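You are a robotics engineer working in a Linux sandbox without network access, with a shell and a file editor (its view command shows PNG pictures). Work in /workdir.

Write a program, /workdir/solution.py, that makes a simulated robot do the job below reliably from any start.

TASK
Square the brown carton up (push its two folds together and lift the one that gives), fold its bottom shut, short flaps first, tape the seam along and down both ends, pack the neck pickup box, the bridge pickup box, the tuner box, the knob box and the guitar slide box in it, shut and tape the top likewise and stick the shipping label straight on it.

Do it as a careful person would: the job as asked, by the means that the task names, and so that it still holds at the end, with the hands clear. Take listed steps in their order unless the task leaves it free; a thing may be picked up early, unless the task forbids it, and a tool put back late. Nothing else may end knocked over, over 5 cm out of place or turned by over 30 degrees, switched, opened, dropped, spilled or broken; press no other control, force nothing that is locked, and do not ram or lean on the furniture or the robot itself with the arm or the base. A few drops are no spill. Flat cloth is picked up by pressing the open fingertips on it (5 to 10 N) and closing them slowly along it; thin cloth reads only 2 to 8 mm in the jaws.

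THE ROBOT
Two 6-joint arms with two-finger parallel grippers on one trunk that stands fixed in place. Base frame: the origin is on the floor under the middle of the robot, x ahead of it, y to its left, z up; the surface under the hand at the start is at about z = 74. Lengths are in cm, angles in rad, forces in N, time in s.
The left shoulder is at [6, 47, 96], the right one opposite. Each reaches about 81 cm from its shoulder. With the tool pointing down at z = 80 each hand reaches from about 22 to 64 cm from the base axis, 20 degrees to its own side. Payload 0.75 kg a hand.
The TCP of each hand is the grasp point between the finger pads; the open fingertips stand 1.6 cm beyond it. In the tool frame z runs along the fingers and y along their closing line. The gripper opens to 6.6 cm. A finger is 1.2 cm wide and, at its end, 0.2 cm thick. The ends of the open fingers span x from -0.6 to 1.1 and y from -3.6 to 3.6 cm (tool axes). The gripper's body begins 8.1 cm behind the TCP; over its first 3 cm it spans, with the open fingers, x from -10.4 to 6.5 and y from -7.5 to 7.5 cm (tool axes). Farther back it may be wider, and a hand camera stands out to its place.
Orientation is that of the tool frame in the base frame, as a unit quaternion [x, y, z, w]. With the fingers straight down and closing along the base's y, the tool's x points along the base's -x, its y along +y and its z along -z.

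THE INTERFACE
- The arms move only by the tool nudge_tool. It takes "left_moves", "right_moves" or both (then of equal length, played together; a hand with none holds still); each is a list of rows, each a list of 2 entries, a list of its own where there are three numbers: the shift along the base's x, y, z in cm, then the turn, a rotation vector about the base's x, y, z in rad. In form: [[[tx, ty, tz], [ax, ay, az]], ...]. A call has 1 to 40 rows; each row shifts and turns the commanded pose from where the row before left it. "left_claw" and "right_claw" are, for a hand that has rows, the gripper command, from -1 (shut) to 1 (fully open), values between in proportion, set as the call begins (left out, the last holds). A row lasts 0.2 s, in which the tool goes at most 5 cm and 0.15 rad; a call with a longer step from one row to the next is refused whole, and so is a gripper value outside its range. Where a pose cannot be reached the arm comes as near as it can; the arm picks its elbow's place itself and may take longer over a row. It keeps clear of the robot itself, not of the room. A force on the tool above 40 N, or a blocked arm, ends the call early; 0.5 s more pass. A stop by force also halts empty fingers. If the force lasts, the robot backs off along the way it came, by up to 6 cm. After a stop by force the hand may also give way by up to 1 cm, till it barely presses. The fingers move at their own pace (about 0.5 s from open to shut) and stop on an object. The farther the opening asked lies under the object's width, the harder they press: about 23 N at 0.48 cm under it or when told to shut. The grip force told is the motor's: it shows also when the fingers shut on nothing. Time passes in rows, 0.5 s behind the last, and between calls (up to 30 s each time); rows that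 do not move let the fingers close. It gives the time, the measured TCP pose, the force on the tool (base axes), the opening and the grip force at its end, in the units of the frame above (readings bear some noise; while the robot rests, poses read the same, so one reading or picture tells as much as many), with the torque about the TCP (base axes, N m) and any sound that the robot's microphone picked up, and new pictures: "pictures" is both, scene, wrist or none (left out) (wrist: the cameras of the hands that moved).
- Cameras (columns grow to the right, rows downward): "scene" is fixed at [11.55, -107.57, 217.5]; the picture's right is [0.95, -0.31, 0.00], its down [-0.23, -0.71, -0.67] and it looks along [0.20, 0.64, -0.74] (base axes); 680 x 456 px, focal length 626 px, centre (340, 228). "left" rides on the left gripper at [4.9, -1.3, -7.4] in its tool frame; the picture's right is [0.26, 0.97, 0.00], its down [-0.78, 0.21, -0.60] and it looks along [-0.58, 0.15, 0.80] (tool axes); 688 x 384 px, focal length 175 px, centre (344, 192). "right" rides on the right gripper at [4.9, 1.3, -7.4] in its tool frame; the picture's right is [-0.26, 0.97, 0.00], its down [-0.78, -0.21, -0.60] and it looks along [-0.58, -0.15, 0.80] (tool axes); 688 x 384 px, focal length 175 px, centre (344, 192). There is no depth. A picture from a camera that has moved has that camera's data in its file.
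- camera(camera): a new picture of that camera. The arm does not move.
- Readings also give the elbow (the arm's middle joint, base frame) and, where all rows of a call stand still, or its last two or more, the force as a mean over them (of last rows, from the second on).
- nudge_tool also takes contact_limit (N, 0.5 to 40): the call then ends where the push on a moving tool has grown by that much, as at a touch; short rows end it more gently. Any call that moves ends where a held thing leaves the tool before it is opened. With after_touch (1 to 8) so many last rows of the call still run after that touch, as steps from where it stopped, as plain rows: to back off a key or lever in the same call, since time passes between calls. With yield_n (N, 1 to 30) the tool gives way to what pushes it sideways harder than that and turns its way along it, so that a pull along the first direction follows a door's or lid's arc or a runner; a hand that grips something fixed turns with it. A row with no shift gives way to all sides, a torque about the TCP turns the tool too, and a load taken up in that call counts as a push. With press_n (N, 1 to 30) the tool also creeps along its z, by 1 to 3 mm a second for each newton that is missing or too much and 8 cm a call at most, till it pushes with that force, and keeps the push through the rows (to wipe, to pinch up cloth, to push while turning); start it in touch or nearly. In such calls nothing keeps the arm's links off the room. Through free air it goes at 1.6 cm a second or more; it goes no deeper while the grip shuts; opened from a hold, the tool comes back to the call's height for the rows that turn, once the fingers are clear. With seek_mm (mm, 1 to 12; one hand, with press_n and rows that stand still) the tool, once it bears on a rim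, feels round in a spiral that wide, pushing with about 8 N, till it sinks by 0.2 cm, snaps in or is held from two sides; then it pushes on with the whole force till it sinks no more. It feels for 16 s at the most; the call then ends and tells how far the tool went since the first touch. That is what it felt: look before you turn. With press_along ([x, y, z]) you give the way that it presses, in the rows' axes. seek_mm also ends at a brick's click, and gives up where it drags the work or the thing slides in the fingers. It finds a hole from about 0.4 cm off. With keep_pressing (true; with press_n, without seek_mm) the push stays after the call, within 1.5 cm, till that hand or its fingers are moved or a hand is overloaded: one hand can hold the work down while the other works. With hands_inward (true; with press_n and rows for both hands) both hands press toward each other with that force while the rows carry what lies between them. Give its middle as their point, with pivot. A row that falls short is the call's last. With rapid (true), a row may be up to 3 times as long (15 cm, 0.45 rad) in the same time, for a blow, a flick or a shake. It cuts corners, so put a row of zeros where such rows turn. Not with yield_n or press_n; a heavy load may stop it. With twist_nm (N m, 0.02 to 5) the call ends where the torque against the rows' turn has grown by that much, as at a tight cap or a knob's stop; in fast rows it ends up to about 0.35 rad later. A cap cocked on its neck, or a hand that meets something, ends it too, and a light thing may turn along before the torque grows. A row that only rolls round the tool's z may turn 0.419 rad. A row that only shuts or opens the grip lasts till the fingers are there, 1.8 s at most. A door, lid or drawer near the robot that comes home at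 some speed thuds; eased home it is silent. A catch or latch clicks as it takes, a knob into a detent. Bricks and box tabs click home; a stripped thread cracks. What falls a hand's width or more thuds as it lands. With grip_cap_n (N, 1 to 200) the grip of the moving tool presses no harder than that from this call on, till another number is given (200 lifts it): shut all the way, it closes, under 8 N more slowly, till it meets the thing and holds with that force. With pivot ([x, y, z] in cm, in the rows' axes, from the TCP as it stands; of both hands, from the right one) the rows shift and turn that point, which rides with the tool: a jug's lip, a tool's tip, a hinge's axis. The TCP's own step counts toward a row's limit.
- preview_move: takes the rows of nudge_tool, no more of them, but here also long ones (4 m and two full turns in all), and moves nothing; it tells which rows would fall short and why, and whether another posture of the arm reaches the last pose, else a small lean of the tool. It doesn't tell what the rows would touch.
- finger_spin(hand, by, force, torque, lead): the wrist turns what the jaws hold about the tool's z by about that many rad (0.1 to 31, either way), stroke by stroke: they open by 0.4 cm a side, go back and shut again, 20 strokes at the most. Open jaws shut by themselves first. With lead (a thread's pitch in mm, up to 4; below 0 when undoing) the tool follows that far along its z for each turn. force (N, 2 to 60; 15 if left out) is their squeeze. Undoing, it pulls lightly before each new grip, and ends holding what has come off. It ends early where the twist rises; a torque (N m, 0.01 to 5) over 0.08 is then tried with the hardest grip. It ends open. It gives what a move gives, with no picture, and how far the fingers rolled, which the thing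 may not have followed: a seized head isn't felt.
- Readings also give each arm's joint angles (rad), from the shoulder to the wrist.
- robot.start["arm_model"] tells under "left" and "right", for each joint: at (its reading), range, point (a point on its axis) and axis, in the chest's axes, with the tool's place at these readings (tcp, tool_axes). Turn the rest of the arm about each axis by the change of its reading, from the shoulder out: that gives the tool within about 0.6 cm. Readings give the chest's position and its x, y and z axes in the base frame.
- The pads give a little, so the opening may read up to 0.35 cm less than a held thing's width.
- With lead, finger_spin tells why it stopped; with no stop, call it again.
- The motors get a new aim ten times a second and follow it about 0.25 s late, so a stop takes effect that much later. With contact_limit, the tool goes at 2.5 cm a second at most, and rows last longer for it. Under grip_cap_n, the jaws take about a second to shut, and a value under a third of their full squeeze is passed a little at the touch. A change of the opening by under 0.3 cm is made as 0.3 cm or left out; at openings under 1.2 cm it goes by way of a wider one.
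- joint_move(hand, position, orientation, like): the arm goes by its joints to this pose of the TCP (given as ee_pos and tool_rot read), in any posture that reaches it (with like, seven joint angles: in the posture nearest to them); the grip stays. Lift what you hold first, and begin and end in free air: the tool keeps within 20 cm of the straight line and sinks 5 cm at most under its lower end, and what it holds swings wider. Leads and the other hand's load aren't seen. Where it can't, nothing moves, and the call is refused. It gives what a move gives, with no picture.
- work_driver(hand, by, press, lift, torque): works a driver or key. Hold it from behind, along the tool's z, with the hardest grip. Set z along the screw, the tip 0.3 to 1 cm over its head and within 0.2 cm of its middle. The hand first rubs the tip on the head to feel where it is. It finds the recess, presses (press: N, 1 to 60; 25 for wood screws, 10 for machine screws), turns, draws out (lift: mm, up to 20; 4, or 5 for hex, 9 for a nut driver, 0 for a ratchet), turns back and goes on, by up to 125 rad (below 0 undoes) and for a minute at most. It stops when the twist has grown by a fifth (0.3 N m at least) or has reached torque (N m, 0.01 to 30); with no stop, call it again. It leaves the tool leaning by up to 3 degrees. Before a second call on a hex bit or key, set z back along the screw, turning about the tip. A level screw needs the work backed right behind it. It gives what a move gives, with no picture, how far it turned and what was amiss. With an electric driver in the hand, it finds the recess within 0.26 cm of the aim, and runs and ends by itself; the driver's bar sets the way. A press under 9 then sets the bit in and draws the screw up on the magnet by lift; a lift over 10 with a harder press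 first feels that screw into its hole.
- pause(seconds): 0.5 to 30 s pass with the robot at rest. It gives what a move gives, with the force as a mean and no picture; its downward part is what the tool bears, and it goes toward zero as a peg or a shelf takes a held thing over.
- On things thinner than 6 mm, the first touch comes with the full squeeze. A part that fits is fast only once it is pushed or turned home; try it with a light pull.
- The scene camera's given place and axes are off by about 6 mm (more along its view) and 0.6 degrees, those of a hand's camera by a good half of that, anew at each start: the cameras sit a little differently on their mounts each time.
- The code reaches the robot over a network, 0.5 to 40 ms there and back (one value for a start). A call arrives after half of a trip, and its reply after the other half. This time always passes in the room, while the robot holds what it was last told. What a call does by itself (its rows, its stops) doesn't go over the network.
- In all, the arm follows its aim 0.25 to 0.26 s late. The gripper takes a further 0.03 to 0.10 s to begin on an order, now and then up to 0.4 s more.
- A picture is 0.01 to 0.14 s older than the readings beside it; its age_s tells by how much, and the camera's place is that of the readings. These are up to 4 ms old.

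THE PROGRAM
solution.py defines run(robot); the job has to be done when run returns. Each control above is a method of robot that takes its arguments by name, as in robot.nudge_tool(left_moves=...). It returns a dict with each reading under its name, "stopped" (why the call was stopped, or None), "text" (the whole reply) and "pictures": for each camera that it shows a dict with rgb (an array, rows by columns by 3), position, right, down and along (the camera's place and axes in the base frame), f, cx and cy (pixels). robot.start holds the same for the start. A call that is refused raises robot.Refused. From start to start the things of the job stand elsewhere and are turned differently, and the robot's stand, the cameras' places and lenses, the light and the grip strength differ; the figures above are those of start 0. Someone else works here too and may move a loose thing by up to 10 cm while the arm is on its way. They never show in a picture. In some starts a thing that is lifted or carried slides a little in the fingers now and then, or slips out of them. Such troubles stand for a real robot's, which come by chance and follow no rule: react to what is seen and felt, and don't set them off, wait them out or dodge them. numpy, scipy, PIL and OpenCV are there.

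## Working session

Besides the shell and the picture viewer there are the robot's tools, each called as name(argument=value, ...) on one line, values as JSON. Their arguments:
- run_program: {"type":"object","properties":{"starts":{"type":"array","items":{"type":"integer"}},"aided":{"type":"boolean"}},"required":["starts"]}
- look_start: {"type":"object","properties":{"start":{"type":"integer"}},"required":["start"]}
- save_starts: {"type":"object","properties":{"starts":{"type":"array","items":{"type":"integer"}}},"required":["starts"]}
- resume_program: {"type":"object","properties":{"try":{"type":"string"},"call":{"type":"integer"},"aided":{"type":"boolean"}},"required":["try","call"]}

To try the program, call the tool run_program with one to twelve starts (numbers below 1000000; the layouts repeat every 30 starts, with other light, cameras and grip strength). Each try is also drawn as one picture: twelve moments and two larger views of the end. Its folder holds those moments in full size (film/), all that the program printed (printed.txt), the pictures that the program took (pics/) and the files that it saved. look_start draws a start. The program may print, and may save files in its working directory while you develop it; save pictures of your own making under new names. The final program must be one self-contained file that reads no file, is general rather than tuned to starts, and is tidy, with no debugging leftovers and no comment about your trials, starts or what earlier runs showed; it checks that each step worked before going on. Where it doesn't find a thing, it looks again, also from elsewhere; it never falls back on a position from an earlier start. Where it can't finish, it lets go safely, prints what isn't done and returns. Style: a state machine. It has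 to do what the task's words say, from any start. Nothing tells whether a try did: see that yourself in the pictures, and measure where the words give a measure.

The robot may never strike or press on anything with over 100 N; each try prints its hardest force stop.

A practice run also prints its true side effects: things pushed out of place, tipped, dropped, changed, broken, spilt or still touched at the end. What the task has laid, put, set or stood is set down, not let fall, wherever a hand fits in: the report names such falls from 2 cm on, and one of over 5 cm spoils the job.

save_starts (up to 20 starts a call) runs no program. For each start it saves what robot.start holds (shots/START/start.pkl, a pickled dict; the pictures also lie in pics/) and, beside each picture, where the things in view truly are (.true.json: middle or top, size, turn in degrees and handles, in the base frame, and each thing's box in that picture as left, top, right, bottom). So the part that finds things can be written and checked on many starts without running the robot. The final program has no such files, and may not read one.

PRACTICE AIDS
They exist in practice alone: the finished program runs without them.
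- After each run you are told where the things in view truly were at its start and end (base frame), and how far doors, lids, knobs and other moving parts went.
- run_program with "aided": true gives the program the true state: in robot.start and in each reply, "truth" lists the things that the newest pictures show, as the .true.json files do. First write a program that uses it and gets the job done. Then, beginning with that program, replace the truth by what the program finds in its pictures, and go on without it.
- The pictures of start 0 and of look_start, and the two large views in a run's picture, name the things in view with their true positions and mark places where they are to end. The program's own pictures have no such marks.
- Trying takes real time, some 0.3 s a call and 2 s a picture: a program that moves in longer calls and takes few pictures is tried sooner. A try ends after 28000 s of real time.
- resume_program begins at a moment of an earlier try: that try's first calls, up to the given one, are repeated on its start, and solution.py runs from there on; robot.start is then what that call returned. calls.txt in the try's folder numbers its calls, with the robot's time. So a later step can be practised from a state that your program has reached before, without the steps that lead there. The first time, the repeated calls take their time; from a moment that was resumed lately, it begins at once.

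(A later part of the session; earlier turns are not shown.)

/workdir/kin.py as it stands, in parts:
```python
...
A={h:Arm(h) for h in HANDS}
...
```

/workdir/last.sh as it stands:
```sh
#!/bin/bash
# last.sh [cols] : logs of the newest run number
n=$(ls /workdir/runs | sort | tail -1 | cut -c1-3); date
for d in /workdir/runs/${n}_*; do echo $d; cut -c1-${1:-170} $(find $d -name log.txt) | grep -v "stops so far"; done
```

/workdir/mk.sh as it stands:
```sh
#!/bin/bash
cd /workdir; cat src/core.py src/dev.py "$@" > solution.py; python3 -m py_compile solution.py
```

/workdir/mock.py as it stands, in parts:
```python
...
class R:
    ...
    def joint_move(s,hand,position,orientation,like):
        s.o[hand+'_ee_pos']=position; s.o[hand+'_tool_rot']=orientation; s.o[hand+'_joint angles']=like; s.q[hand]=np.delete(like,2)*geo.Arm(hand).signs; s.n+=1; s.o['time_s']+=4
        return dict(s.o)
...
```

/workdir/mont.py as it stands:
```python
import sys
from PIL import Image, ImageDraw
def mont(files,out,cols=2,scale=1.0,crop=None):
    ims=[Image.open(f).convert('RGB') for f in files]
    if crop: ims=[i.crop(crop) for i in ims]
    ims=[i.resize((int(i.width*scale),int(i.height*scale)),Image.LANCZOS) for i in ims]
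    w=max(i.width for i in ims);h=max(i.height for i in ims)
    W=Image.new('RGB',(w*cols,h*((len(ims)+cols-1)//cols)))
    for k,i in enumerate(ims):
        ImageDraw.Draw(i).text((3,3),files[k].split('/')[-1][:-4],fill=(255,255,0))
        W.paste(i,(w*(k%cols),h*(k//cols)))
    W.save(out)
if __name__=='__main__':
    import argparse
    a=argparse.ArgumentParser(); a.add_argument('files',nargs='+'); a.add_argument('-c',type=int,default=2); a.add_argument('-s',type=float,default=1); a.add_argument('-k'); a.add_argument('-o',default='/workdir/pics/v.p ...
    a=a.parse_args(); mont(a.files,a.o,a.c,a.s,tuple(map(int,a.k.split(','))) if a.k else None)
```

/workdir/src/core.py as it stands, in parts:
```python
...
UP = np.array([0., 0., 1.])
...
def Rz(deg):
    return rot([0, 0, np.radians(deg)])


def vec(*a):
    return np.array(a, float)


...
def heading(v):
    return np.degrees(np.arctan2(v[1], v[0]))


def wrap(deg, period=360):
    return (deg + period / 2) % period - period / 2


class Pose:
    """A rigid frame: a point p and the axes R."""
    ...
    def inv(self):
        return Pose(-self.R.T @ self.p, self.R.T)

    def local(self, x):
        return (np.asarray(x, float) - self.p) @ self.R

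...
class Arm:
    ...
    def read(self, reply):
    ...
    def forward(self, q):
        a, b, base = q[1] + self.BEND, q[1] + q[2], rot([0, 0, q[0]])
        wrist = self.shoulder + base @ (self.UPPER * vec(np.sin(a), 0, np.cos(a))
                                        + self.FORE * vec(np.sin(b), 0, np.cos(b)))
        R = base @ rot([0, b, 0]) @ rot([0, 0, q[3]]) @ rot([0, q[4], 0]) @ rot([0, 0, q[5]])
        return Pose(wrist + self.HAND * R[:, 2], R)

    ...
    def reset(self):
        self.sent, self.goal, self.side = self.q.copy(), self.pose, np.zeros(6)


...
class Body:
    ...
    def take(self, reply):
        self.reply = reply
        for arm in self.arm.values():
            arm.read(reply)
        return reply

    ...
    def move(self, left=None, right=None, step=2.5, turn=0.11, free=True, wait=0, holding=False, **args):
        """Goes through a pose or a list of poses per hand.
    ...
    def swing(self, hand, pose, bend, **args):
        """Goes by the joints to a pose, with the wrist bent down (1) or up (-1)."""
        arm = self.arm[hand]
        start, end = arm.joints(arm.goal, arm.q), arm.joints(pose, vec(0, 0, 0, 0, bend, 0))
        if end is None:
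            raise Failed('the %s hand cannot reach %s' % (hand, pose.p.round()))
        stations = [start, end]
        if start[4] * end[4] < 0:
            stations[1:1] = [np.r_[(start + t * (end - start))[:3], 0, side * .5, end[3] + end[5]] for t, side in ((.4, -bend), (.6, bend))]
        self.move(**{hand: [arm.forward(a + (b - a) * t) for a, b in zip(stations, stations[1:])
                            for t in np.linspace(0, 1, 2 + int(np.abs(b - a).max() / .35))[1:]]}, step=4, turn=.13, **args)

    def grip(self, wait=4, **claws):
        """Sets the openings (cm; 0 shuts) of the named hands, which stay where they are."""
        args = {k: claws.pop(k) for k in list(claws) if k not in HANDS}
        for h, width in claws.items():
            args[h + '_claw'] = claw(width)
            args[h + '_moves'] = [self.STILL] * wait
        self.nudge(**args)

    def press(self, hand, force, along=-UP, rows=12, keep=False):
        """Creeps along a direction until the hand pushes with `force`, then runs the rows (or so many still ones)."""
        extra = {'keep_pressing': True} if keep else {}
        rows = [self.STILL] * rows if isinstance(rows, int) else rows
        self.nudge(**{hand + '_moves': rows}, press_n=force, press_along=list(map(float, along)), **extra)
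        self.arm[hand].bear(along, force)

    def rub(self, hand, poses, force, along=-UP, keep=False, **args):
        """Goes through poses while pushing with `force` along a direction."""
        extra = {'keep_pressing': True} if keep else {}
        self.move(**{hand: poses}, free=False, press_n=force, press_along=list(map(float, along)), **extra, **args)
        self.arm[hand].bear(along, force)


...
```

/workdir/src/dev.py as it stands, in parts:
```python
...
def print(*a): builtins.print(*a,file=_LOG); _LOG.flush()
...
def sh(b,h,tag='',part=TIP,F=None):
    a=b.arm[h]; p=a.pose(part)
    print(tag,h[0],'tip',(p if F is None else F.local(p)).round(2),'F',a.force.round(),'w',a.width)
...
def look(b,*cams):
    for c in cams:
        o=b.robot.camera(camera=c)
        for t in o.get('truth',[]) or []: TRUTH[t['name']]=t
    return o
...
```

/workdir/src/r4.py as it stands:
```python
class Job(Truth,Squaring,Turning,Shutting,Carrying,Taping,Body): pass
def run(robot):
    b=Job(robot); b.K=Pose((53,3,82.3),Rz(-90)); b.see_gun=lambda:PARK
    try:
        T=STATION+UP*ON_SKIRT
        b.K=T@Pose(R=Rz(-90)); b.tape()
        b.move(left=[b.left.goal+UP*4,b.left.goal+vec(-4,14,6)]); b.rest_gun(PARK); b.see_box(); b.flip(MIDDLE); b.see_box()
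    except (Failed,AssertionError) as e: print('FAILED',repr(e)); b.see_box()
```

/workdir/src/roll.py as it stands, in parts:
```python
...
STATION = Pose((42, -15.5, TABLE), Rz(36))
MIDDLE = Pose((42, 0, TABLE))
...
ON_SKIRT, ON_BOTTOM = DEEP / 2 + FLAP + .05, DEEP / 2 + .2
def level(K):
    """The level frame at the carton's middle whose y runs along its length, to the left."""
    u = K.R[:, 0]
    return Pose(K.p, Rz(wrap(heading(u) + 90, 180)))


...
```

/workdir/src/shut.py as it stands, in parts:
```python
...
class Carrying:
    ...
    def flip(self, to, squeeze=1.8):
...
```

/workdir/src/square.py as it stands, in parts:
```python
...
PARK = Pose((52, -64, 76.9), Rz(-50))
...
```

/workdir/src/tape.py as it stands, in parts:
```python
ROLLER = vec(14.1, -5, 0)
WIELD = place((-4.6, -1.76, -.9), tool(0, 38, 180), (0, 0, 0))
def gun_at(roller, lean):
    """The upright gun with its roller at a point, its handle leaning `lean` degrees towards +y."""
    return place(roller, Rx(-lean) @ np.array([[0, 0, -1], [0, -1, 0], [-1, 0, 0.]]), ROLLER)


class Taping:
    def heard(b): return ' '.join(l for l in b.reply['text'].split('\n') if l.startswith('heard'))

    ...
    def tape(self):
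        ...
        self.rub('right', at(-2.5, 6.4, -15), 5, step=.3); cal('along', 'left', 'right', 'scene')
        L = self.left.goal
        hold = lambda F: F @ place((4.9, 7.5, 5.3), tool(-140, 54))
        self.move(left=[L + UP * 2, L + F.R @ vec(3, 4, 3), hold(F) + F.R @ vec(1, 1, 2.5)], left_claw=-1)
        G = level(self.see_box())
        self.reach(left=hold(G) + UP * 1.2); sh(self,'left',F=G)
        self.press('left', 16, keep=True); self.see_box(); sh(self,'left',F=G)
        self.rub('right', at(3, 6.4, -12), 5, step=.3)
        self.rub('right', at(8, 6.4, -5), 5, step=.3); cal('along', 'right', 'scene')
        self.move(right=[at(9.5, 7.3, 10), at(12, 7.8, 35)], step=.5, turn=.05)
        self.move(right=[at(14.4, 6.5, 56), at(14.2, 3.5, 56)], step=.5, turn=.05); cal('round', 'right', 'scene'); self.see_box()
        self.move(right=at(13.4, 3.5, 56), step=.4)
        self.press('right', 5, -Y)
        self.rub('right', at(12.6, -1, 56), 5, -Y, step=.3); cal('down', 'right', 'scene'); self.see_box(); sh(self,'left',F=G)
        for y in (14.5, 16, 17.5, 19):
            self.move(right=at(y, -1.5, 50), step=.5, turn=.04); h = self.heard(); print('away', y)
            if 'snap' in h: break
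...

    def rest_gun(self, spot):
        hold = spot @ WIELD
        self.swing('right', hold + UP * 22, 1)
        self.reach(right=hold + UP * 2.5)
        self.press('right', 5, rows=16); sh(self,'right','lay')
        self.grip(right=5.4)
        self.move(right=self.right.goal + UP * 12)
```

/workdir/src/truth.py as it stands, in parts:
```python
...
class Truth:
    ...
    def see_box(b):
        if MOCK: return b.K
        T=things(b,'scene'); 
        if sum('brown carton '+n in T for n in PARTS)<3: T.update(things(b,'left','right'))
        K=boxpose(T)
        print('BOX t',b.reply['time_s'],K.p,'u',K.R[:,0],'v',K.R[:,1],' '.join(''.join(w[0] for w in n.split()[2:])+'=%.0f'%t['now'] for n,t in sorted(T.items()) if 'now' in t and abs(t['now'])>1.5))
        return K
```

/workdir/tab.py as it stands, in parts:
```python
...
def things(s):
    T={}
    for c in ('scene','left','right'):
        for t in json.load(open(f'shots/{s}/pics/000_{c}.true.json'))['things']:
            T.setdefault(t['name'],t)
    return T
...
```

```bash
cd /workdir; grep -v "^BOX\|stops so far" $(find runs/081* -name log.txt) | grep -B22 "^round" | cut -c1-150| sed 's/ F \[[^]]*\] w [0-9.]*//'; ls runs/081_start7/pics/*.png | tail -42 | xargs -n1 basename | tr '\n' ' '
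```

```text
span l [0.14 4.77 7.42] [ 2. -3.  4.] 2 w6.5 r [  6.62 -15.66  10.76] [ 1.  1. -3.] 1 w6.6
held l [0.04 4.7  5.98] [  5. -11.  13.] 0 w6.5 r [  6.63 -15.66  10.81] [ 1.  1. -2.] 1 w6.6
gun r tip [ 48.62 -62.48  75.13]
up t 214.3 roller [ -0.67 -19.47  10.41] L=-45 true [  0.62 -20.36  10.46] L=-44
before t 217.5 roller [ -1.01 -14.5    0.12] L=-52 true [  0.61 -15.14   0.45] L=-51
close t 219.9 roller [ -1.47 -12.87   0.02] L=-52 true [  0.19 -13.59   0.19] L=-50
  TXT ['heard: rip']
wall t 222.9 roller [ -1.65 -11.93  -0.22] L=-50 true [ -0.03 -12.61  -0.01] L=-48
  TXT ['heard: rip']
up the wall t 225.8 roller [ -1.33 -11.4    3.37] L=-49 true [  0.35 -12.65   2.78] L=-44
  TXT ['heard: rip']
over t 234.0 roller [-0.73 -5.48  9.05] L=-19 true [ 0.96 -6.55  9.  ] L=-15
  TXT ['heard: rip']
top t 237.9 roller [-1.33 -7.89  6.4 ] L=-16 true [-0.11 -8.58  6.63] L=-14
  TXT ['heard: rip, rip, rip']
along t 242.8 roller [-0.45 -2.1   6.32] L=-14 true [ 0.7  -2.59  6.65] L=-13
 l tip [7.55 5.09 5.58]
  TXT ['heard: rip, rip, rip']
along t 253.7 roller [-0.91  3.82  6.28] L=-12 true [-0.04  3.2   6.65] L=-11
  TXT ['heard: rip, rip, rip']
along t 259.1 roller [-0.02  8.16  6.25] L=-4 true [0.16 7.18 6.53] L=-2
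edge t 266.8 roller [-0.69 13.57  6.73] L=35 true [-0.11 12.5   7.83] L=39
round t 272.6 roller [-0.3  15.04  2.68] L=56 true [ 0.01 14.56  3.95] L=59
186_scene.png 188_left.png 189_scene.png 190_scene.png 193_scene.png 194_scene.png 196_left.png 197_scene.png 198_scene.png 200_scene.png 202_scene.png 204_scene.png 205_scene.png 207_left.png 208_scene.png 209_scene.png 211_scene.png 212_scene.png 214_left.png 215_scene.png 216_scene.png 219_scene.png 220_scene.png 222_left.png 223_scene.png 224_scene.png 226_scene.png 227_scene.png 229_scene.png 230_scene.png 232_scene.png 233_scene.png 235_scene.png 236_scene.png 238_scene.png 239_scene.png 241_left.png 242_scene.png 243_scene.png 245_scene.png 247_left.png 248_scene.png 
```

```bash
cd /workdir/runs; python3 /workdir/mont.py 081_start7/pics/212_scene.png 081_start7/pics/216_scene.png 081_start7/pics/220_scene.png 081_start7/pics/248_scene.png  087_start7/pics/223_scene.png 087_start7/pics/227_scene.png 087_start7/pics/231_scene.png 087_start7/pics/242_scene.png  088_start7/pics/220_scene.png 088_start7/pics/225_scene.png 088_start7/pics/231_scene.png 088_start7/pics/238_scene.png -c 4 -s 3.2 -k 215,175,325,275
```

```text
(no output)
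```

View /workdir/pics/v.png

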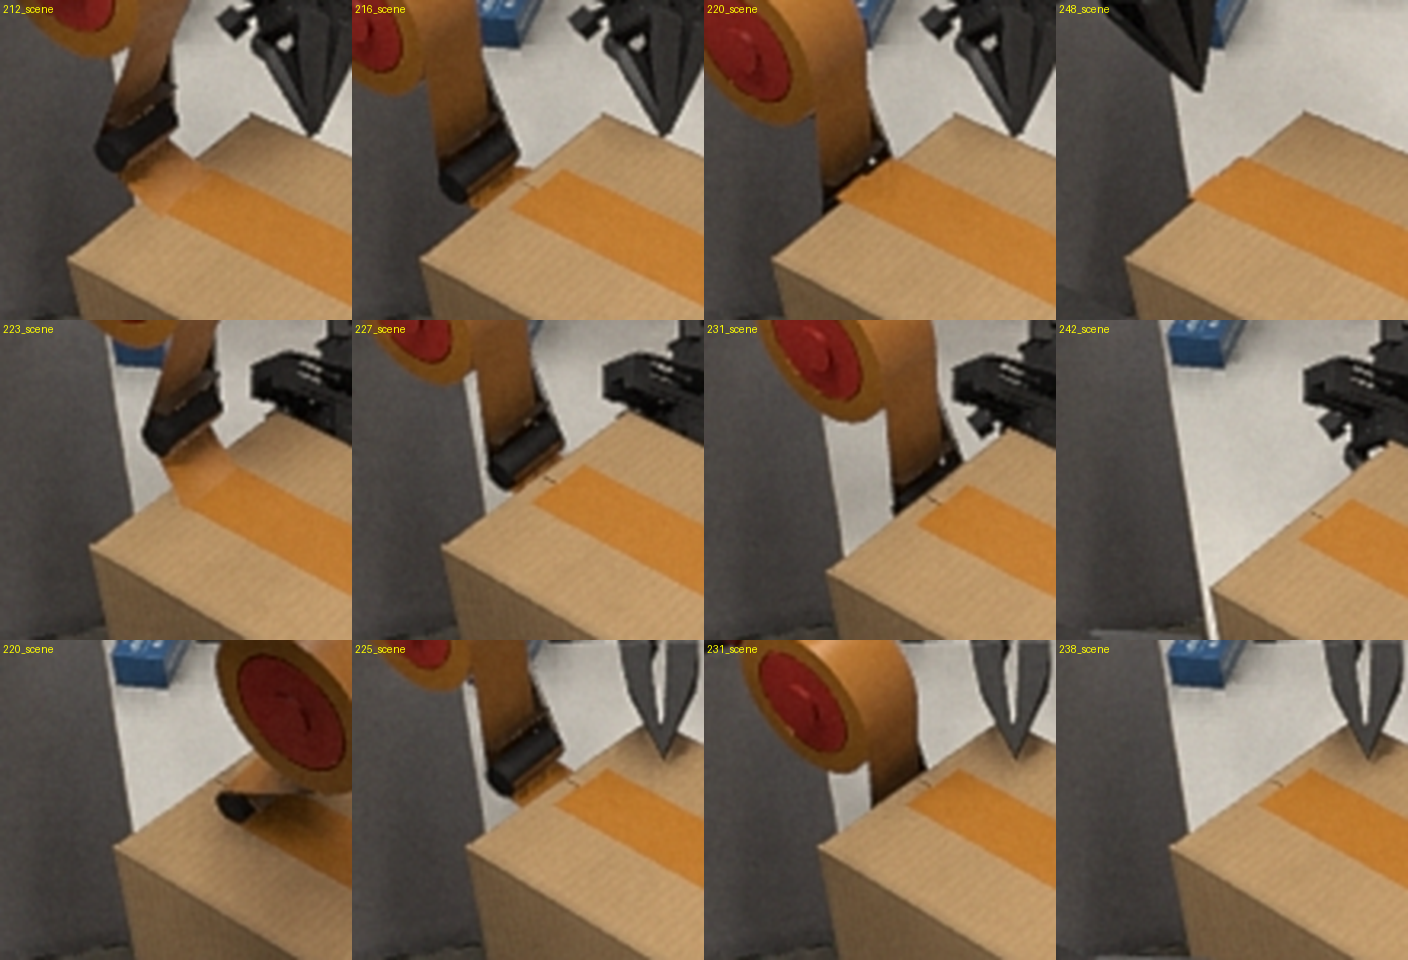

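```bash
cd /workdir; grep "out of reach" runs/088_start7/log.txt; tail -5 runs/088_start7/calls.txt; grep -rn "joint_move" src/*.py | cut -c1-220; ls runs/088_start7; grep -l joint_move runs/*/calls.txt | tail -3
```

```text
  TXT ["left hand out of reach, approached as far as the arm can: row 19 (row 19: the arm can't take that pose from this posture; short by 0.6 cm and 0.035 rad)"]
FAILED Failed('a pose is out of reach')
211 324.5 s nudge_tool
212 324.5 s camera
213 324.5 s camera
214 328.9 s nudge_tool
215 328.9 s camera
calls.txt
film
film.png
log.txt
pics
printed.txt
solution.py
```

```bash
cd /workdir; python3 - <<'EOF'
s=open('src/core.py').read()
a=s.index("        stations = [start, end]"); b=s.index("    def grip(")
s=s[:a]+'''        if start[4] * end[4] < 0:
            before, after = (np.r_[(start + t * (end - start))[:3], 0, side * .45, end[3] + end[5]] for t, side in ((.5, -bend), (.5, bend)))
            self.sweep(hand, start, before, **args)
            goal = arm.forward(after)
            self.take(self.robot.joint_move(hand=hand, position=goal.p.tolist(), orientation=Rotation.from_matrix(goal.R).as_quat().tolist(),
                                            like=np.insert(after * arm.signs, 2, 0).tolist()))
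            arm.reset()
            start = arm.q
        self.sweep(hand, start, end, **args)

    def sweep(self, hand, start, end, **args):
        shares = np.linspace(0, 1, 2 + int(np.abs(end - start).max() / .35))[1:]
        self.move(**{hand: [self.arm[hand].forward(start + (end - start) * t) for t in shares]}, step=4, turn=.13, **args)

'''+s[b:]
open('src/core.py','w').write(s)
s=open('src/tape.py').read()
a=s.index("        self.rub('right', at(8, 6.4, -5)"); b=s.index("    def rest_gun")
s=s[:a]+'''        self.rub('right', at(8.5, 6.4, 8), 5, step=.3); cal('along')
        height = lambda: F.local((self.right.pose @ WIELD.inv())(ROLLER))[2]
        top = height()
        for y in np.arange(10, 14.1, .6):
            self.rub('right', at(y, height() + self.off[2], 10), 5, step=.2, wait=2); print('edge', y, F.local((self.right.pose @ WIELD.inv())(ROLLER)) + self.off)
            if height() < top - .4: break
        cal('edge')
        self.move(right=[at(13.2, 6.6, 20), at(13.9, 6, 40), at(14, 4.8, 58)], step=.5, turn=.05); cal('round'); self.see_box()
        self.move(right=at(13.4, 4.3, 58), step=.4)
        self.press('right', 5, -Y); cal('wall')
        self.rub('right', at(12.6, -1, 58), 5, -Y, step=.3); cal('down', 'right', 'scene'); self.see_box(); sh(self,'left',F=G)
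        for y in (17, 19, 20.5, 22):
            self.move(right=at(y, -.5, 52), step=.6, turn=.04); h = self.heard(); print('away', y)
            if 'snap' in h: break
        self.move(right=[at(18, 10, 35), at(5, 11, 0), at(-18, 10, -45)]); cal('away', 'left', 'scene')

'''+s[b:]
open('src/tape.py','w').write(s)
EOF
./mk.sh src/square.py src/truth.py src/roll.py src/shut.py src/tape.py src/r4.py; LQ="[-1.07,0.75,0.9,0.13,0.87,-0.22]" RQ="[0.0,0.2,1.5,0.1,1.2,0.7]" python3 mock.py 7
```

```text
mock ok 66 calls 157 s
```

resume_program(try="087_start7", call=146, aided=true)

```text
start 7: the program ran to its end; ended at 307 s after 58 calls; force stops 1, the hardest at 40 N; side effects: ship gun is still touched; picture: runs/089_start7/film.png
truly, at the start (base frame, cm): neck pickup box middle [34.3, 33.8, 75.8], turned -113.0 degrees; brown carton inside top [44.3, 14.0, 82.3], turned -90.0 degrees; bridge pickup box middle [49.5, 39.4, 75.8], turned 130.0 degrees; tuner box middle [37.9, 51.3, 75.7], turned 65.0 degrees; knob box middle [52.6, 52.6, 75.3], turned -135.0 degrees; guitar slide box middle [56.0, -43.1, 75.5], turned 74.0 degrees; shipping label middle [59.3, 38.0, 81.5], turned -90.0 degrees; brown carton back bottom flap middle [39.7, -2.0, 75.1], turned to 0.0 degrees (shut 90.0, open 0.0); brown carton right bottom flap middle [40.1, -5.0, 74.5], turned to -0.0 degrees (shut 90.0, open 0.0); brown carton front bottom flap middle [39.7, 14.0, 74.2], turned to 0.0 degrees (shut 90.0, open 0.0); brown carton left bottom flap middle [40.1, 17.0, 74.8], turned to 0.0 degrees (shut 90.0, open 0.0); brown carton back wall middle [48.8, -2.0, 75.1], turned to 178.0 degrees (shut 90.0, open 0.0); brown carton right wall middle [48.8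, -5.0, 74.5], turned to 2.0 degrees (shut 90.0, open 0.0); brown carton left wall middle [48.8, 17.0, 74.8], turned to 2.0 degrees (shut 90.0, open 0.0); brown carton back top flap middle [57.9, -2.0, 75.1], turned to 0.0 degrees (shut 90.0, open 0.0); brown carton right top flap middle [57.5, -5.0, 74.5], turned to -0.0 degrees (shut 90.0, open 0.0)
truly, at the end (base frame, cm): brown carton middle [35.6, -20.9, 87.1], turned -53.0 degrees; neck pickup box middle [34.3, 33.8, 75.8], turned -113.0 degrees; brown carton inside top [42.2, -16.0, 91.6], turned -53.0 degrees; bridge pickup box middle [49.5, 39.4, 75.8], turned 130.0 degrees; tuner box middle [37.9, 51.3, 75.7], turned 65.0 degrees; guitar slide box middle [56.0, -43.1, 75.5], turned 74.0 degrees; shipping label middle [59.3, 38.0, 81.5], turned -90.0 degrees; brown carton left bottom flap middle [37.9, -10.3, 91.8], turned to 90.0 degrees (shut 90.0, open 0.0); red tape gun middle [24.4, 6.9, 96.9], turned -53.0 degrees; brown carton back bottom flap middle [45.5, -13.6, 92.2], turned to 90.3 degrees (shut 90.0, open 0.0); brown carton left wall middle [35.5, -7.1, 87.1], turned to 89.6 degrees (shut 90.0, open 0.0); brown carton back wall middle [48.7, -11.1, 87.1], turned to 90.4 degrees (shut 90.0, open 0.0); brown carton front bottom flap middle [38.9, -18.4, 92.2], turned to 90.2 degrees (shut 90.0, open 0.0); brown carton right bottom flap middle [46.5, -21.7, 91.8], turned to 90.0 degrees (shut 90.0, open 0.0); brown carton right wall middle [49.0, -24.9, 87.1], turned to 89.6 degrees (shut 90.0, open 0.0); brown carton front top flap middle [35.7, -20.9, 78.0], turned to 0.3 degrees (shut 90.0, open 0.0)
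truly, parts that move: brown carton back bottom flap turns from 90 (shut) to 0 (open) degrees: 0 at the start, 0 to 90.3 on the way, 90.3 at the end; brown carton right bottom flap turns from 90 (shut) to 0 (open) degrees: -0 at the start, -0 to 90 on the way, 90 at the end; brown carton front bottom flap turns from 90 (shut) to 0 (open) degrees: 0 at the start, 0 to 90.3 on the way, 90.2 at the end; brown carton left bottom flap turns from 90 (shut) to 0 (open) degrees: 0 at the start, 0 to 90 on the way, 90 at the end; brown carton back wall turns from 90 (shut) to 0 (open) degrees: 178 at the start, 90.2 to 178 on the way, 90.4 at the end; brown carton right wall turns from 90 (shut) to 0 (open) degrees: 2 at the start, 2 to 89.8 on the way, 89.6 at the end; brown carton left wall turns from 90 (shut) to 0 (open) degrees: 2 at the start, 2 to 89.8 on the way, 89.6 at the end; brown carton back top flap turns from 90 (shut) to 0 (open) degrees: 0 at the start, 0 to 0 on the way, 0 at the end
```

```bash
cd /workdir; ./last.sh 150 | sed 's/ lw=.*//' | tail -n +18
```

```text
 l tip [4.64 6.96 5.86] F [ 6. -4. 15.] w 0.0
  TXT ['heard: rip, rip']
  TXT ['heard: rip, rip']
along t 276.6 roller [-0.5   7.77  5.91] L=12 F [-0. -6.  3.] w 2.17 true [1.21 6.47 6.48] L=14
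  TXT ['heard: rip, rip']
edge 10.0 [ 0.65 10.01  6.47]
edge 10.6 [-0.47 12.81  4.84]
edge t 282.4 roller [-1.98 14.11  4.27] L=7 F [ 0. -1. -2.] w 2.17 true [-0.92 12.53  4.82] L=10
round t 291.0 roller [-0.57 15.3   4.36] L=58 F [ -0. -14.  -5.] w 2.17 true [ 0.67 14.8   5.66] L=61
BOX t 291.0 [ 42.16 -16.    87.11] u [ 0.6 -0.8  0. ] v [ 0. -0. -1.] bbf=90 bw=90 fbf=90 lbf=90
  TXT ['heard: rip']
wall t 295.5 roller [-1.2  12.96  2.5 ] L=56 F [-4. 21. -5.] w 2.21 true [ 0.08 12.54  3.55] L=58
  TXT ['heard: rip, rip']
down t 299.4 roller [-0.81 12.21 -1.38] L=56 F [-5.  6.  1.] w 2.26 true [ 0.07 12.54 -0.86] L=55
BOX t 299.4 [ 42.21 -16.    87.12] u [ 0.6 -0.8 -0. ] v [-0. -0. -1.] bbf=90 bw=90 fbf=90 lbf=90
 l tip [4.59 6.86 5.87] F [-1.  0. 16.] w 0.0
away 17
away 19
away 20.5
  TXT ['heard: snap']
away 22
STOP stopped in row 3 (right hand): the force on the tool passed its limit at 40 N (the reading
FAILED Failed('stopped in row 3 (right hand): the force on the tool passed its limit at 40 N (the readings are from after the stop); the commanded pos
BOX t 306.6 [ 42.19 -16.    87.12] u [ 0.6 -0.8 -0. ] v [-0. -0. -1.] bbf=90 bw=90 fbf=90 lbf=90
```

```bash
cd /workdir; grep -n "299\.\|30[0-9]\." runs/089_start7/calls.txt | head -8; python3 - <<'EOF'
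s=open('src/tape.py').read()
a=s.index("        for y in (17, 19, 20.5, 22)"); b=s.index("    def rest_gun")
s=s[:a]+'''        self.move(right=[at(15.5, -.5, 54), at(16, 11, 35)], step=1); print(self.heard())
        self.move(right=[at(5, 11, 0), at(-18, 10, -45)]); cal('away', 'left', 'scene')

'''+s[b:]
open('src/tape.py','w').write(s)
EOF
cat > src/t1.py <<'EOF'
class Job(Truth,Squaring,Turning,Shutting,Carrying,Taping,Body): pass
def run(robot):
    self=b=Job(robot); b.K=STATION@Pose((0,0,ON_SKIRT),Rz(-90)); F=level(b.see_box()); b.off=vec(.9,.3,.5)
    at = lambda y, z, lean: F @ gun_at(vec(0, y, z) - self.off, lean) @ WIELD
    try:
        self.move(right=[at(15.5, -.5, 54), at(16, 11, 35)], step=1); print(self.heard())
        self.move(right=[at(5, 11, 0), at(-18, 10, -45)]); look(b,'left','scene')
        b.move(left=[b.left.goal+UP*4,b.left.goal+vec(-4,14,6)]); b.rest_gun(PARK); b.see_box(); b.flip(MIDDLE); b.see_box()
    except (Failed,AssertionError) as e: print('FAILED',repr(e)); b.see_box()
EOF
./mk.sh src/square.py src/truth.py src/roll.py src/shut.py src/tape.py src/t1.py
```

```text
195:195 299.4 s nudge_tool
196:196 299.4 s camera
197:197 299.4 s camera
198:198 299.4 s camera
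199:199 301.4 s nudge_tool
200:200 303.3 s nudge_tool
201:201 304.4 s nudge_tool
202:202 305.5 s nudge_tool
```

resume_program(try="089_start7", call=195, aided=true)

```text
start 7: the program ran to its end; ended at 369 s after 40 calls; force stops 0; side effects: none; picture: runs/090_start7/film.png
truly, at the start (base frame, cm): neck pickup box middle [34.3, 33.8, 75.8], turned -113.0 degrees; brown carton inside top [44.3, 14.0, 82.3], turned -90.0 degrees; bridge pickup box middle [49.5, 39.4, 75.8], turned 130.0 degrees; tuner box middle [37.9, 51.3, 75.7], turned 65.0 degrees; knob box middle [52.6, 52.6, 75.3], turned -135.0 degrees; guitar slide box middle [56.0, -43.1, 75.5], turned 74.0 degrees; shipping label middle [59.3, 38.0, 81.5], turned -90.0 degrees; brown carton back bottom flap middle [39.7, -2.0, 75.1], turned to 0.0 degrees (shut 90.0, open 0.0); brown carton right bottom flap middle [40.1, -5.0, 74.5], turned to -0.0 degrees (shut 90.0, open 0.0); brown carton front bottom flap middle [39.7, 14.0, 74.2], turned to 0.0 degrees (shut 90.0, open 0.0); brown carton left bottom flap middle [40.1, 17.0, 74.8], turned to 0.0 degrees (shut 90.0, open 0.0); brown carton back wall middle [48.8, -2.0, 75.1], turned to 178.0 degrees (shut 90.0, open 0.0); brown carton right wall middle [48.8, -5.0, 74.5], turned to 2.0 degrees (shut 90.0, open 0.0); brown carton left wall middle [48.8, 17.0, 74.8], turned to 2.0 degrees (shut 90.0, open 0.0); brown carton back top flap middle [57.9, -2.0, 75.1], turned to 0.0 degrees (shut 90.0, open 0.0); brown carton right top flap middle [57.5, -5.0, 74.5], turned to -0.0 degrees (shut 90.0, open 0.0)
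truly, at the end (base frame, cm): brown carton middle [51.1, 0.6, 79.2], turned -87.0 degrees; neck pickup box middle [34.3, 33.8, 75.8], turned -113.0 degrees; bridge pickup box middle [49.5, 39.4, 75.8], turned 130.0 degrees; tuner box middle [37.9, 51.3, 75.7], turned 65.0 degrees; knob box middle [52.6, 52.6, 75.3], turned -135.0 degrees; guitar slide box middle [54.8, -50.4, 75.5], turned 73.0 degrees; shipping label middle [59.3, 38.0, 81.5], turned -90.0 degrees; brown carton left top flap middle [42.3, 11.3, 88.0], turned to 0.0 degrees (shut 90.0, open 0.0); brown carton right top flap middle [43.5, -11.1, 88.0], turned to -0.0 degrees (shut 90.0, open 0.0); brown carton left wall middle [42.3, 11.3, 79.2], turned to 89.6 degrees (shut 90.0, open 0.0); brown carton right wall middle [43.5, -11.1, 79.2], turned to 89.6 degrees (shut 90.0, open 0.0); brown carton back top flap middle [34.8, -0.4, 88.4], turned to 1.0 degrees (shut 90.0, open 0.0); brown carton front top flap middle [51.1, 0.6, 88.4], turned to 0.3 degrees (shut 90.0, open 0.0); brown carton left bottom flap middle [42.6, 7.2, 74.6], turned to 89.8 degrees (shut 90.0, open 0.0); brown carton back wall middle [34.8, -0.4, 79.2], turned to 90.4 degrees (shut 90.0, open 0.0); brown carton back bottom flap middle [38.8, -0.2, 74.2], turned to 90.1 degrees (shut 90.0, open 0.0)
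truly, parts that move: brown carton back bottom flap turns from 90 (shut) to 0 (open) degrees: 0 at the start, 0 to 90.3 on the way, 90.1 at the end; brown carton right bottom flap turns from 90 (shut) to 0 (open) degrees: -0 at the start, -0 to 90 on the way, 89.9 at the end; brown carton front bottom flap turns from 90 (shut) to 0 (open) degrees: 0 at the start, 0 to 90.3 on the way, 90.1 at the end; brown carton left bottom flap turns from 90 (shut) to 0 (open) degrees: 0 at the start, 0 to 90 on the way, 89.8 at the end; brown carton back wall turns from 90 (shut) to 0 (open) degrees: 178 at the start, 90.2 to 178 on the way, 90.4 at the end; brown carton right wall turns from 90 (shut) to 0 (open) degrees: 2 at the start, 2 to 89.8 on the way, 89.6 at the end; brown carton left wall turns from 90 (shut) to 0 (open) degrees: 2 at the start, 2 to 89.8 on the way, 89.6 at the end; brown carton back top flap turns from 90 (shut) to 0 (open) degrees: 0 at the start, 0 to 1.5 on the way, 1 at the end
```

```bash
cd /workdir; ./last.sh 150 | sed 's/ lw=.*//'
```

```text
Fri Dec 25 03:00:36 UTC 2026
/workdir/runs/090_start7
BOX t 299.4 [ 42.21 -16.    87.13] u [ 0.6 -0.8  0. ] v [-0. -0. -1.] bbf=90 bw=90 fbf=90 lbf=90
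  TXT ['heard: snap']
heard: snap
lay r tip [ 48.78 -62.5   75.55] F [-7.  2.  6.] w 2.17
BOX t 326.2 [ 42.18 -16.01  87.14] u [ 0.6 -0.8  0. ] v [ 0. -0. -1.] bbf=90 bw=90 fbf=90 lbf=90
BOX t 326.2 [ 42.18 -16.01  87.14] u [ 0.6 -0.8  0. ] v [ 0. -0. -1.] bbf=90 bw=90 fbf=90 lbf=90
clasp l [-0.09  9.75 -2.27] [-13.  23.   9.] 0 w0.0 r [ -0.63 -13.13  -2.41] [ 22. -13.  -8.] 4 w6.6
BOX t 344.8 [ 42.95 -17.6   87.16] u [ 0.59 -0.81  0.  ] v [ 0. -0. -1.] bbf=90 fbf=90 lbf=90
lifted l [-0.08  9.91  1.59] [ -2.   1. -10.] 2 w0.0 r [ -0.49 -12.86   3.36] [21. -8. -4.] 4 w6.6
BOX t 346.9 [ 43.04 -17.1   91.16] u [ 0.56 -0.81  0.15] v [ 0.08 -0.13 -0.99] bbf=90 fbf=90 lbf=90
over l [ 1.8  11.26  7.67] [-8. 13.  3.] 3 w0.0 r [  2.05 -11.77   7.51] [ 8. -7. -7.] 3 w6.6
BOX t 351.4 [44.35 -0.05 91.65] u [-0.01 -1.    0.08] v [-0.   -0.08 -1.  ] bbf=90 bw=90 fbf=90 lbf=90
turned l [ 2.12 11.56  7.69] [-6. 12.  2.] 3 w0.0 r [  2.02 -11.36   7.77] [ -7. -14.   5.] 3 w6.6
BOX t 357.0 [43.02  0.3  90.86] u [-0.1  -0.99  0.  ] v [ 0.99 -0.1  -0.  ] bbf=90 bw=90 fbf=90 lbf=90
turned l [ 2.1  11.47  7.72] [-4. 12.  2.] 3 w0.0 r [  2.   -11.61   7.34] [ 9. -7. -7.] 3 w6.6
BOX t 362.5 [43.96  0.21 88.98] u [-0.02 -0.99 -0.1 ] v [ 0.01 -0.1   0.99] bbf=90 bw=90 fbf=90 lbf=90
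low l [ 1.95 11.5   1.83] [-6. 13.  4.] 3 w0.0 r [  1.83 -11.59   1.54] [ -6. -14.   4.] 3 w6.6
BOX t 364.3 [43.83  0.24 83.2 ] u [-0.02 -1.   -0.09] v [ 0.01 -0.09  1.  ] bbf=90 bw=90 fbf=90 lbf=90
down l [ 1.97 11.53 -0.13] [-7. 13.  4.] 3 w0.0 r [  1.79 -11.58  -0.42] [ -6. -14.   5.] 3 w6.6
BOX t 365.8 [43.82  0.25 81.22] u [-0.01 -1.   -0.09] v [ 0.   -0.09  1.  ] bbf=90 bw=90 fbf=90 lbf=90
loose l [ 0.04 13.13  3.57] [ 7. -4. -8.] 0 w0.0 r [  0.13 -13.26   3.36] [ 6.  3. -8.] 0 w6.6
BOX t 367.8 [42.93  0.11 79.23] u [ 0.06 -1.   -0.  ] v [-0. -0.  1.] bw=90 fbf=90 lbf=90
BOX t 369.3 [42.93  0.11 79.23] u [ 0.06 -1.   -0.  ] v [-0. -0.  1.] bbf=90 bw=90 fbf=90 lbf=90
```

```bash
cd /workdir; cat tab.py | head -20; cat > q.py <<'EOF'
exec(open('/workdir/kin.py').read())
from tab import things
names=['neck pickup box','bridge pickup box','tuner box','knob box','guitar slide box']
for s in range(30):
    T=things(s); out=[]
    for n in names:
        t=T.get(n)
        if not t: out.append('   --- '+' '*14); continue
        h='right' if 'slide' in n else 'left'; d=np.array(t['centre'][:2])-A[h].shoulder[:2]
        out.append('(%3.0f,%3.0f) r%2.0f a%4.0f'%(*t['centre'][:2],np.linalg.norm(d),wrap(t['yaw']-heading(d),180)))
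    l=T.get('shipping label'); print('%2d'%s,' | '.join(out),'| L',l and (l['centre'][:2],l['yaw']))
print({n:things(0)[n] for n in names[:1]})
EOF
python3 q.py
```

```text
import json,pickle,numpy as np
def things(s):
    T={}
    for c in ('scene','left','right'):
        for t in json.load(open(f'shots/{s}/pics/000_{c}.true.json'))['things']:
            T.setdefault(t['name'],t)
    return T
if __name__=='__main__':
    names=set()
    for s in range(30):
        T=things(s); names|=set(T)
    print(names)
    for n in ['brown carton inside','red tape gun','shipping label','neck pickup box','bridge pickup box','tuner box','knob box','guitar slide box']:
        print(n)
        for s in range(30):
            t=things(s).get(n)
            if t: print('  ',s,t.get('centre',t.get('top')),t['size'],t['yaw'],t.get('handles',''), end=';' if s%2==0 else '\n')
            else: print('  ',s,None)
 0 ( 37, 31) r35 a -66 | ( 45, 36) r41 a -56 | ( 42, 48) r36 a  67 | ( 53, 53) r47 a  24 | ( 56,-40) r51 a  36 | L ([62.1, 35.0], -97.0)
 1 ( 34, 31) r32 a  71 | ( 40, 53) r34 a  88 | ( 37, 42) r31 a -22 | ( 47, 44) r41 a  83 | ( 46,-44) r40 a -13 | L ([57.5, 40.7], -111.0)
 2 ( 37, 33) r34 a -61 | ( 49, 34) r45 a -82 | ( 46, 44) r40 a -20 | ( 54, 53) r49 a  81 | ( 44,-40) r39 a -30 | L ([59.9, 37.9], -86.0)
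 3 ( 36, 31) r35 a -54 | ( 51, 33) r47 a -79 | ( 40, 42) r35 a  21 | ( 44, 52) r38 a  42 | ( 44,-40) r39 a  54 | L ([61.5, 40.8], -79.0)
 4 ( 36, 36) r32 a -75 | ( 49, 36) r44 a -55 | ( 37, 49) r31 a -45 | ( 49, 50) r43 a -77 | ( 44,-44) r38 a  10 | L ([62.4, 34.3], -52.0)
 5 ( 38, 36) r34 a -54 | ( 49, 39) r44 a  26 | ( 36, 50) r30 a  25 | ( 48, 55) r43 a  35 | ( 53,-31) r50 a -65 | L ([62.7, 45.6], -87.0)
 6 ( 37, 64) r35 a  -4 | ( 42, 54) r37 a  -1 | ( 30, 50) r24 a  85 | ( 48, 62) r44 a -42 | ( 42,-29) r40 a  59 | L ([54.3, 48.0], -90.0)
 7 ( 34, 34) r31 a -88 | ( 50, 39) r44 a -40 | ( 38, 51) r32 a  57 | ( 53, 53) r47 a  38 | ( 56,-43) r50 a  70 | L ([59.3, 38.0], -90.0)
 8 ( 30, 41) r25 a  71 | ( 41, 41) r36 a -49 | ( 31, 54) r26 a  43 | ( 42, 60) r39 a -25 | ( 43,-34) r39 a -39 | L ([51.9, 43.7], -75.0)
 9 ( 50, 52) r44 a  -8 | ( 36, 35) r32 a   4 | ( 29, 45) r23 a -84 | ( 62, 26) r60 a -85 | ( 46,-44) r40 a  73 | L ([54.3, 38.0], -90.0)
10 ( 30, 37) r26 a  89 | ( 61, 15) r64 a -60 | ( 40, 54) r35 a -59 | ( 30, 53) r24 a  74 | ( 43,-42) r38 a -85 | L ([54.3, 38.0], -90.0)
11 ( 36, 34) r32 a  81 | ( 45, 34) r41 a -72 | ( 41, 47) r35 a  -9 | ( 39, 54) r34 a -15 | ( 53,-39) r48 a -50 | L ([59.3, 38.0], -90.0)
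12 ( 37, 36) r33 a -59 | ( 49, 44) r43 a -34 | ( 48, 57) r43 a -74 | ( 58, 58) r54 a -61 | ( 57,-34) r53 a  21 | L ([63.1, 42.3], -94.0)
13 ( 37, 34) r33 a -14 | ( 65, 24) r63 a -64 | ( 44, 49) r38 a  32 | ( 32, 54) r27 a -12 | ( 62,-41) r56 a -52 | L ([55.0, 39.7], -83.0)
14 ( 32, 43) r26 a  -2 | ( 44, 41) r39 a -17 | ( 30, 53) r25 a  40 | ( 60, 32) r56 a -74 | ( 36,-31) r34 a -54 | L ([54.3, 43.0], -90.0)
15 ( 35, 30) r33 a -50 | ( 45, 34) r41 a -72 | ( 53, 54) r48 a -23 | ( 48, 45) r42 a  82 | ( 58,-41) r52 a -33 | L ([61.2, 36.5], -70.0)
16 ( 47, 32) r44 a   4 | ( 65,  9) r70 a -43 | ( 36, 53) r31 a  78 | ( 63, 33) r59 a  53 | ( 52,-41) r46 a  20 | L ([48.8, 47.1], -105.0)
17 ( 44, 43) r38 a  24 | ( 49, 30) r46 a -16 | ( 34, 46) r28 a -78 | ( 57, 51) r51 a -16 | ( 45,-37) r40 a -19 | L ([59.3, 38.0], -90.0)
18 ( 32, 34) r29 a -88 | ( 42, 34) r38 a -45 | ( 50, 49) r44 a  22 | ( 31, 50) r25 a  47 | ( 35,-42) r29 a -47 | L ([56.4, 36.4], -93.0)
19 ( 48, 54) r42 a  54 | ( 38, 45) r32 a  84 | ( 49, 40) r43 a  15 | ( 66, 23) r64 a -56 | ( 55,-42) r50 a -25 | L ([60.9, 38.6], -72.0)
20 ( 61, 25) r59 a -87 | ( 41, 36) r37 a  88 | ( 43, 60) r39 a  52 | ( 35, 48) r29 a  52 | ( 44,-37) r39 a  32 | L ([54.3, 43.0], -90.0)
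21 ( 36, 32) r33 a  72 | ( 49, 32) r45 a  23 | ( 38, 47) r32 a  52 | ( 60, 52) r54 a -72 | ( 61,-40) r55 a -42 | L ([60.8, 36.9], -104.0)
22 ( 35, 33) r32 a -82 | ( 45, 38) r40 a -67 | ( 37, 50) r31 a -15 | ( 50, 53) r45 a  24 | ( 49,-37) r44 a -13 | L ([63.0, 36.4], -95.0)
23 ( 33, 47) r27 a -29 | ( 44, 39) r39 a -48 | ( 37, 57) r32 a -49 | ( 62, 57) r56 a  55 | ( 41,-31) r38 a   1 | L ([58.5, 41.7], -77.0)
24 ( 59, 54) r54 a  -5 | ( 37, 31) r35 a  86 | ( 37, 50) r31 a -86 | ( 47, 39) r41 a  -1 | ( 52,-35) r48 a  -9 | L ([62.5, 39.9], -119.0)
25 ( 37, 30) r35 a -43 | ( 47, 40) r42 a  19 | ( 38, 51) r33 a -79 | ( 56, 53) r51 a  16 | ( 52,-42) r46 a -60 | L ([62.6, 37.3], -105.0)
26 ( 32, 31) r30 a -59 | ( 48, 33) r44 a  13 | ( 41, 45) r35 a -59 | ( 31, 52) r26 a -37 | ( 54,-38) r49 a -75 | L ([58.7, 38.6], -88.0)
27 ( 40, 35) r37 a   8 | ( 42, 54) r37 a -66 | ( 56, 60) r52 a -26 | ( 55, 39) r50 a  26 | ( 56,-34) r51 a -11 | L ([64.3, 43.0], -90.0)
28 ( 32, 32) r29 a -70 | ( 40, 35) r36 a -50 | ( 32, 52) r26 a -88 | ( 46, 47) r40 a  37 | ( 32,-38) r28 a -25 | L ([57.9, 39.5], -71.0)
29 ( 37, 34) r33 a -67 | ( 67, 28) r64 a  18 | ( 39, 50) r33 a  -5 | ( 52, 53) r46 a -22 | ( 53,-39) r48 a -37 | L ([59.3, 38.0], -90.0)
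{'neck pickup box': {'name': 'neck pickup box', 'centre': [37.0, 30.8, 75.8], 'size': [8.5, 5.0, 3.6], 'yaw': -94.0, 'tilt': 0, 'foot_top_z': [74.0, 77.6]}}
```

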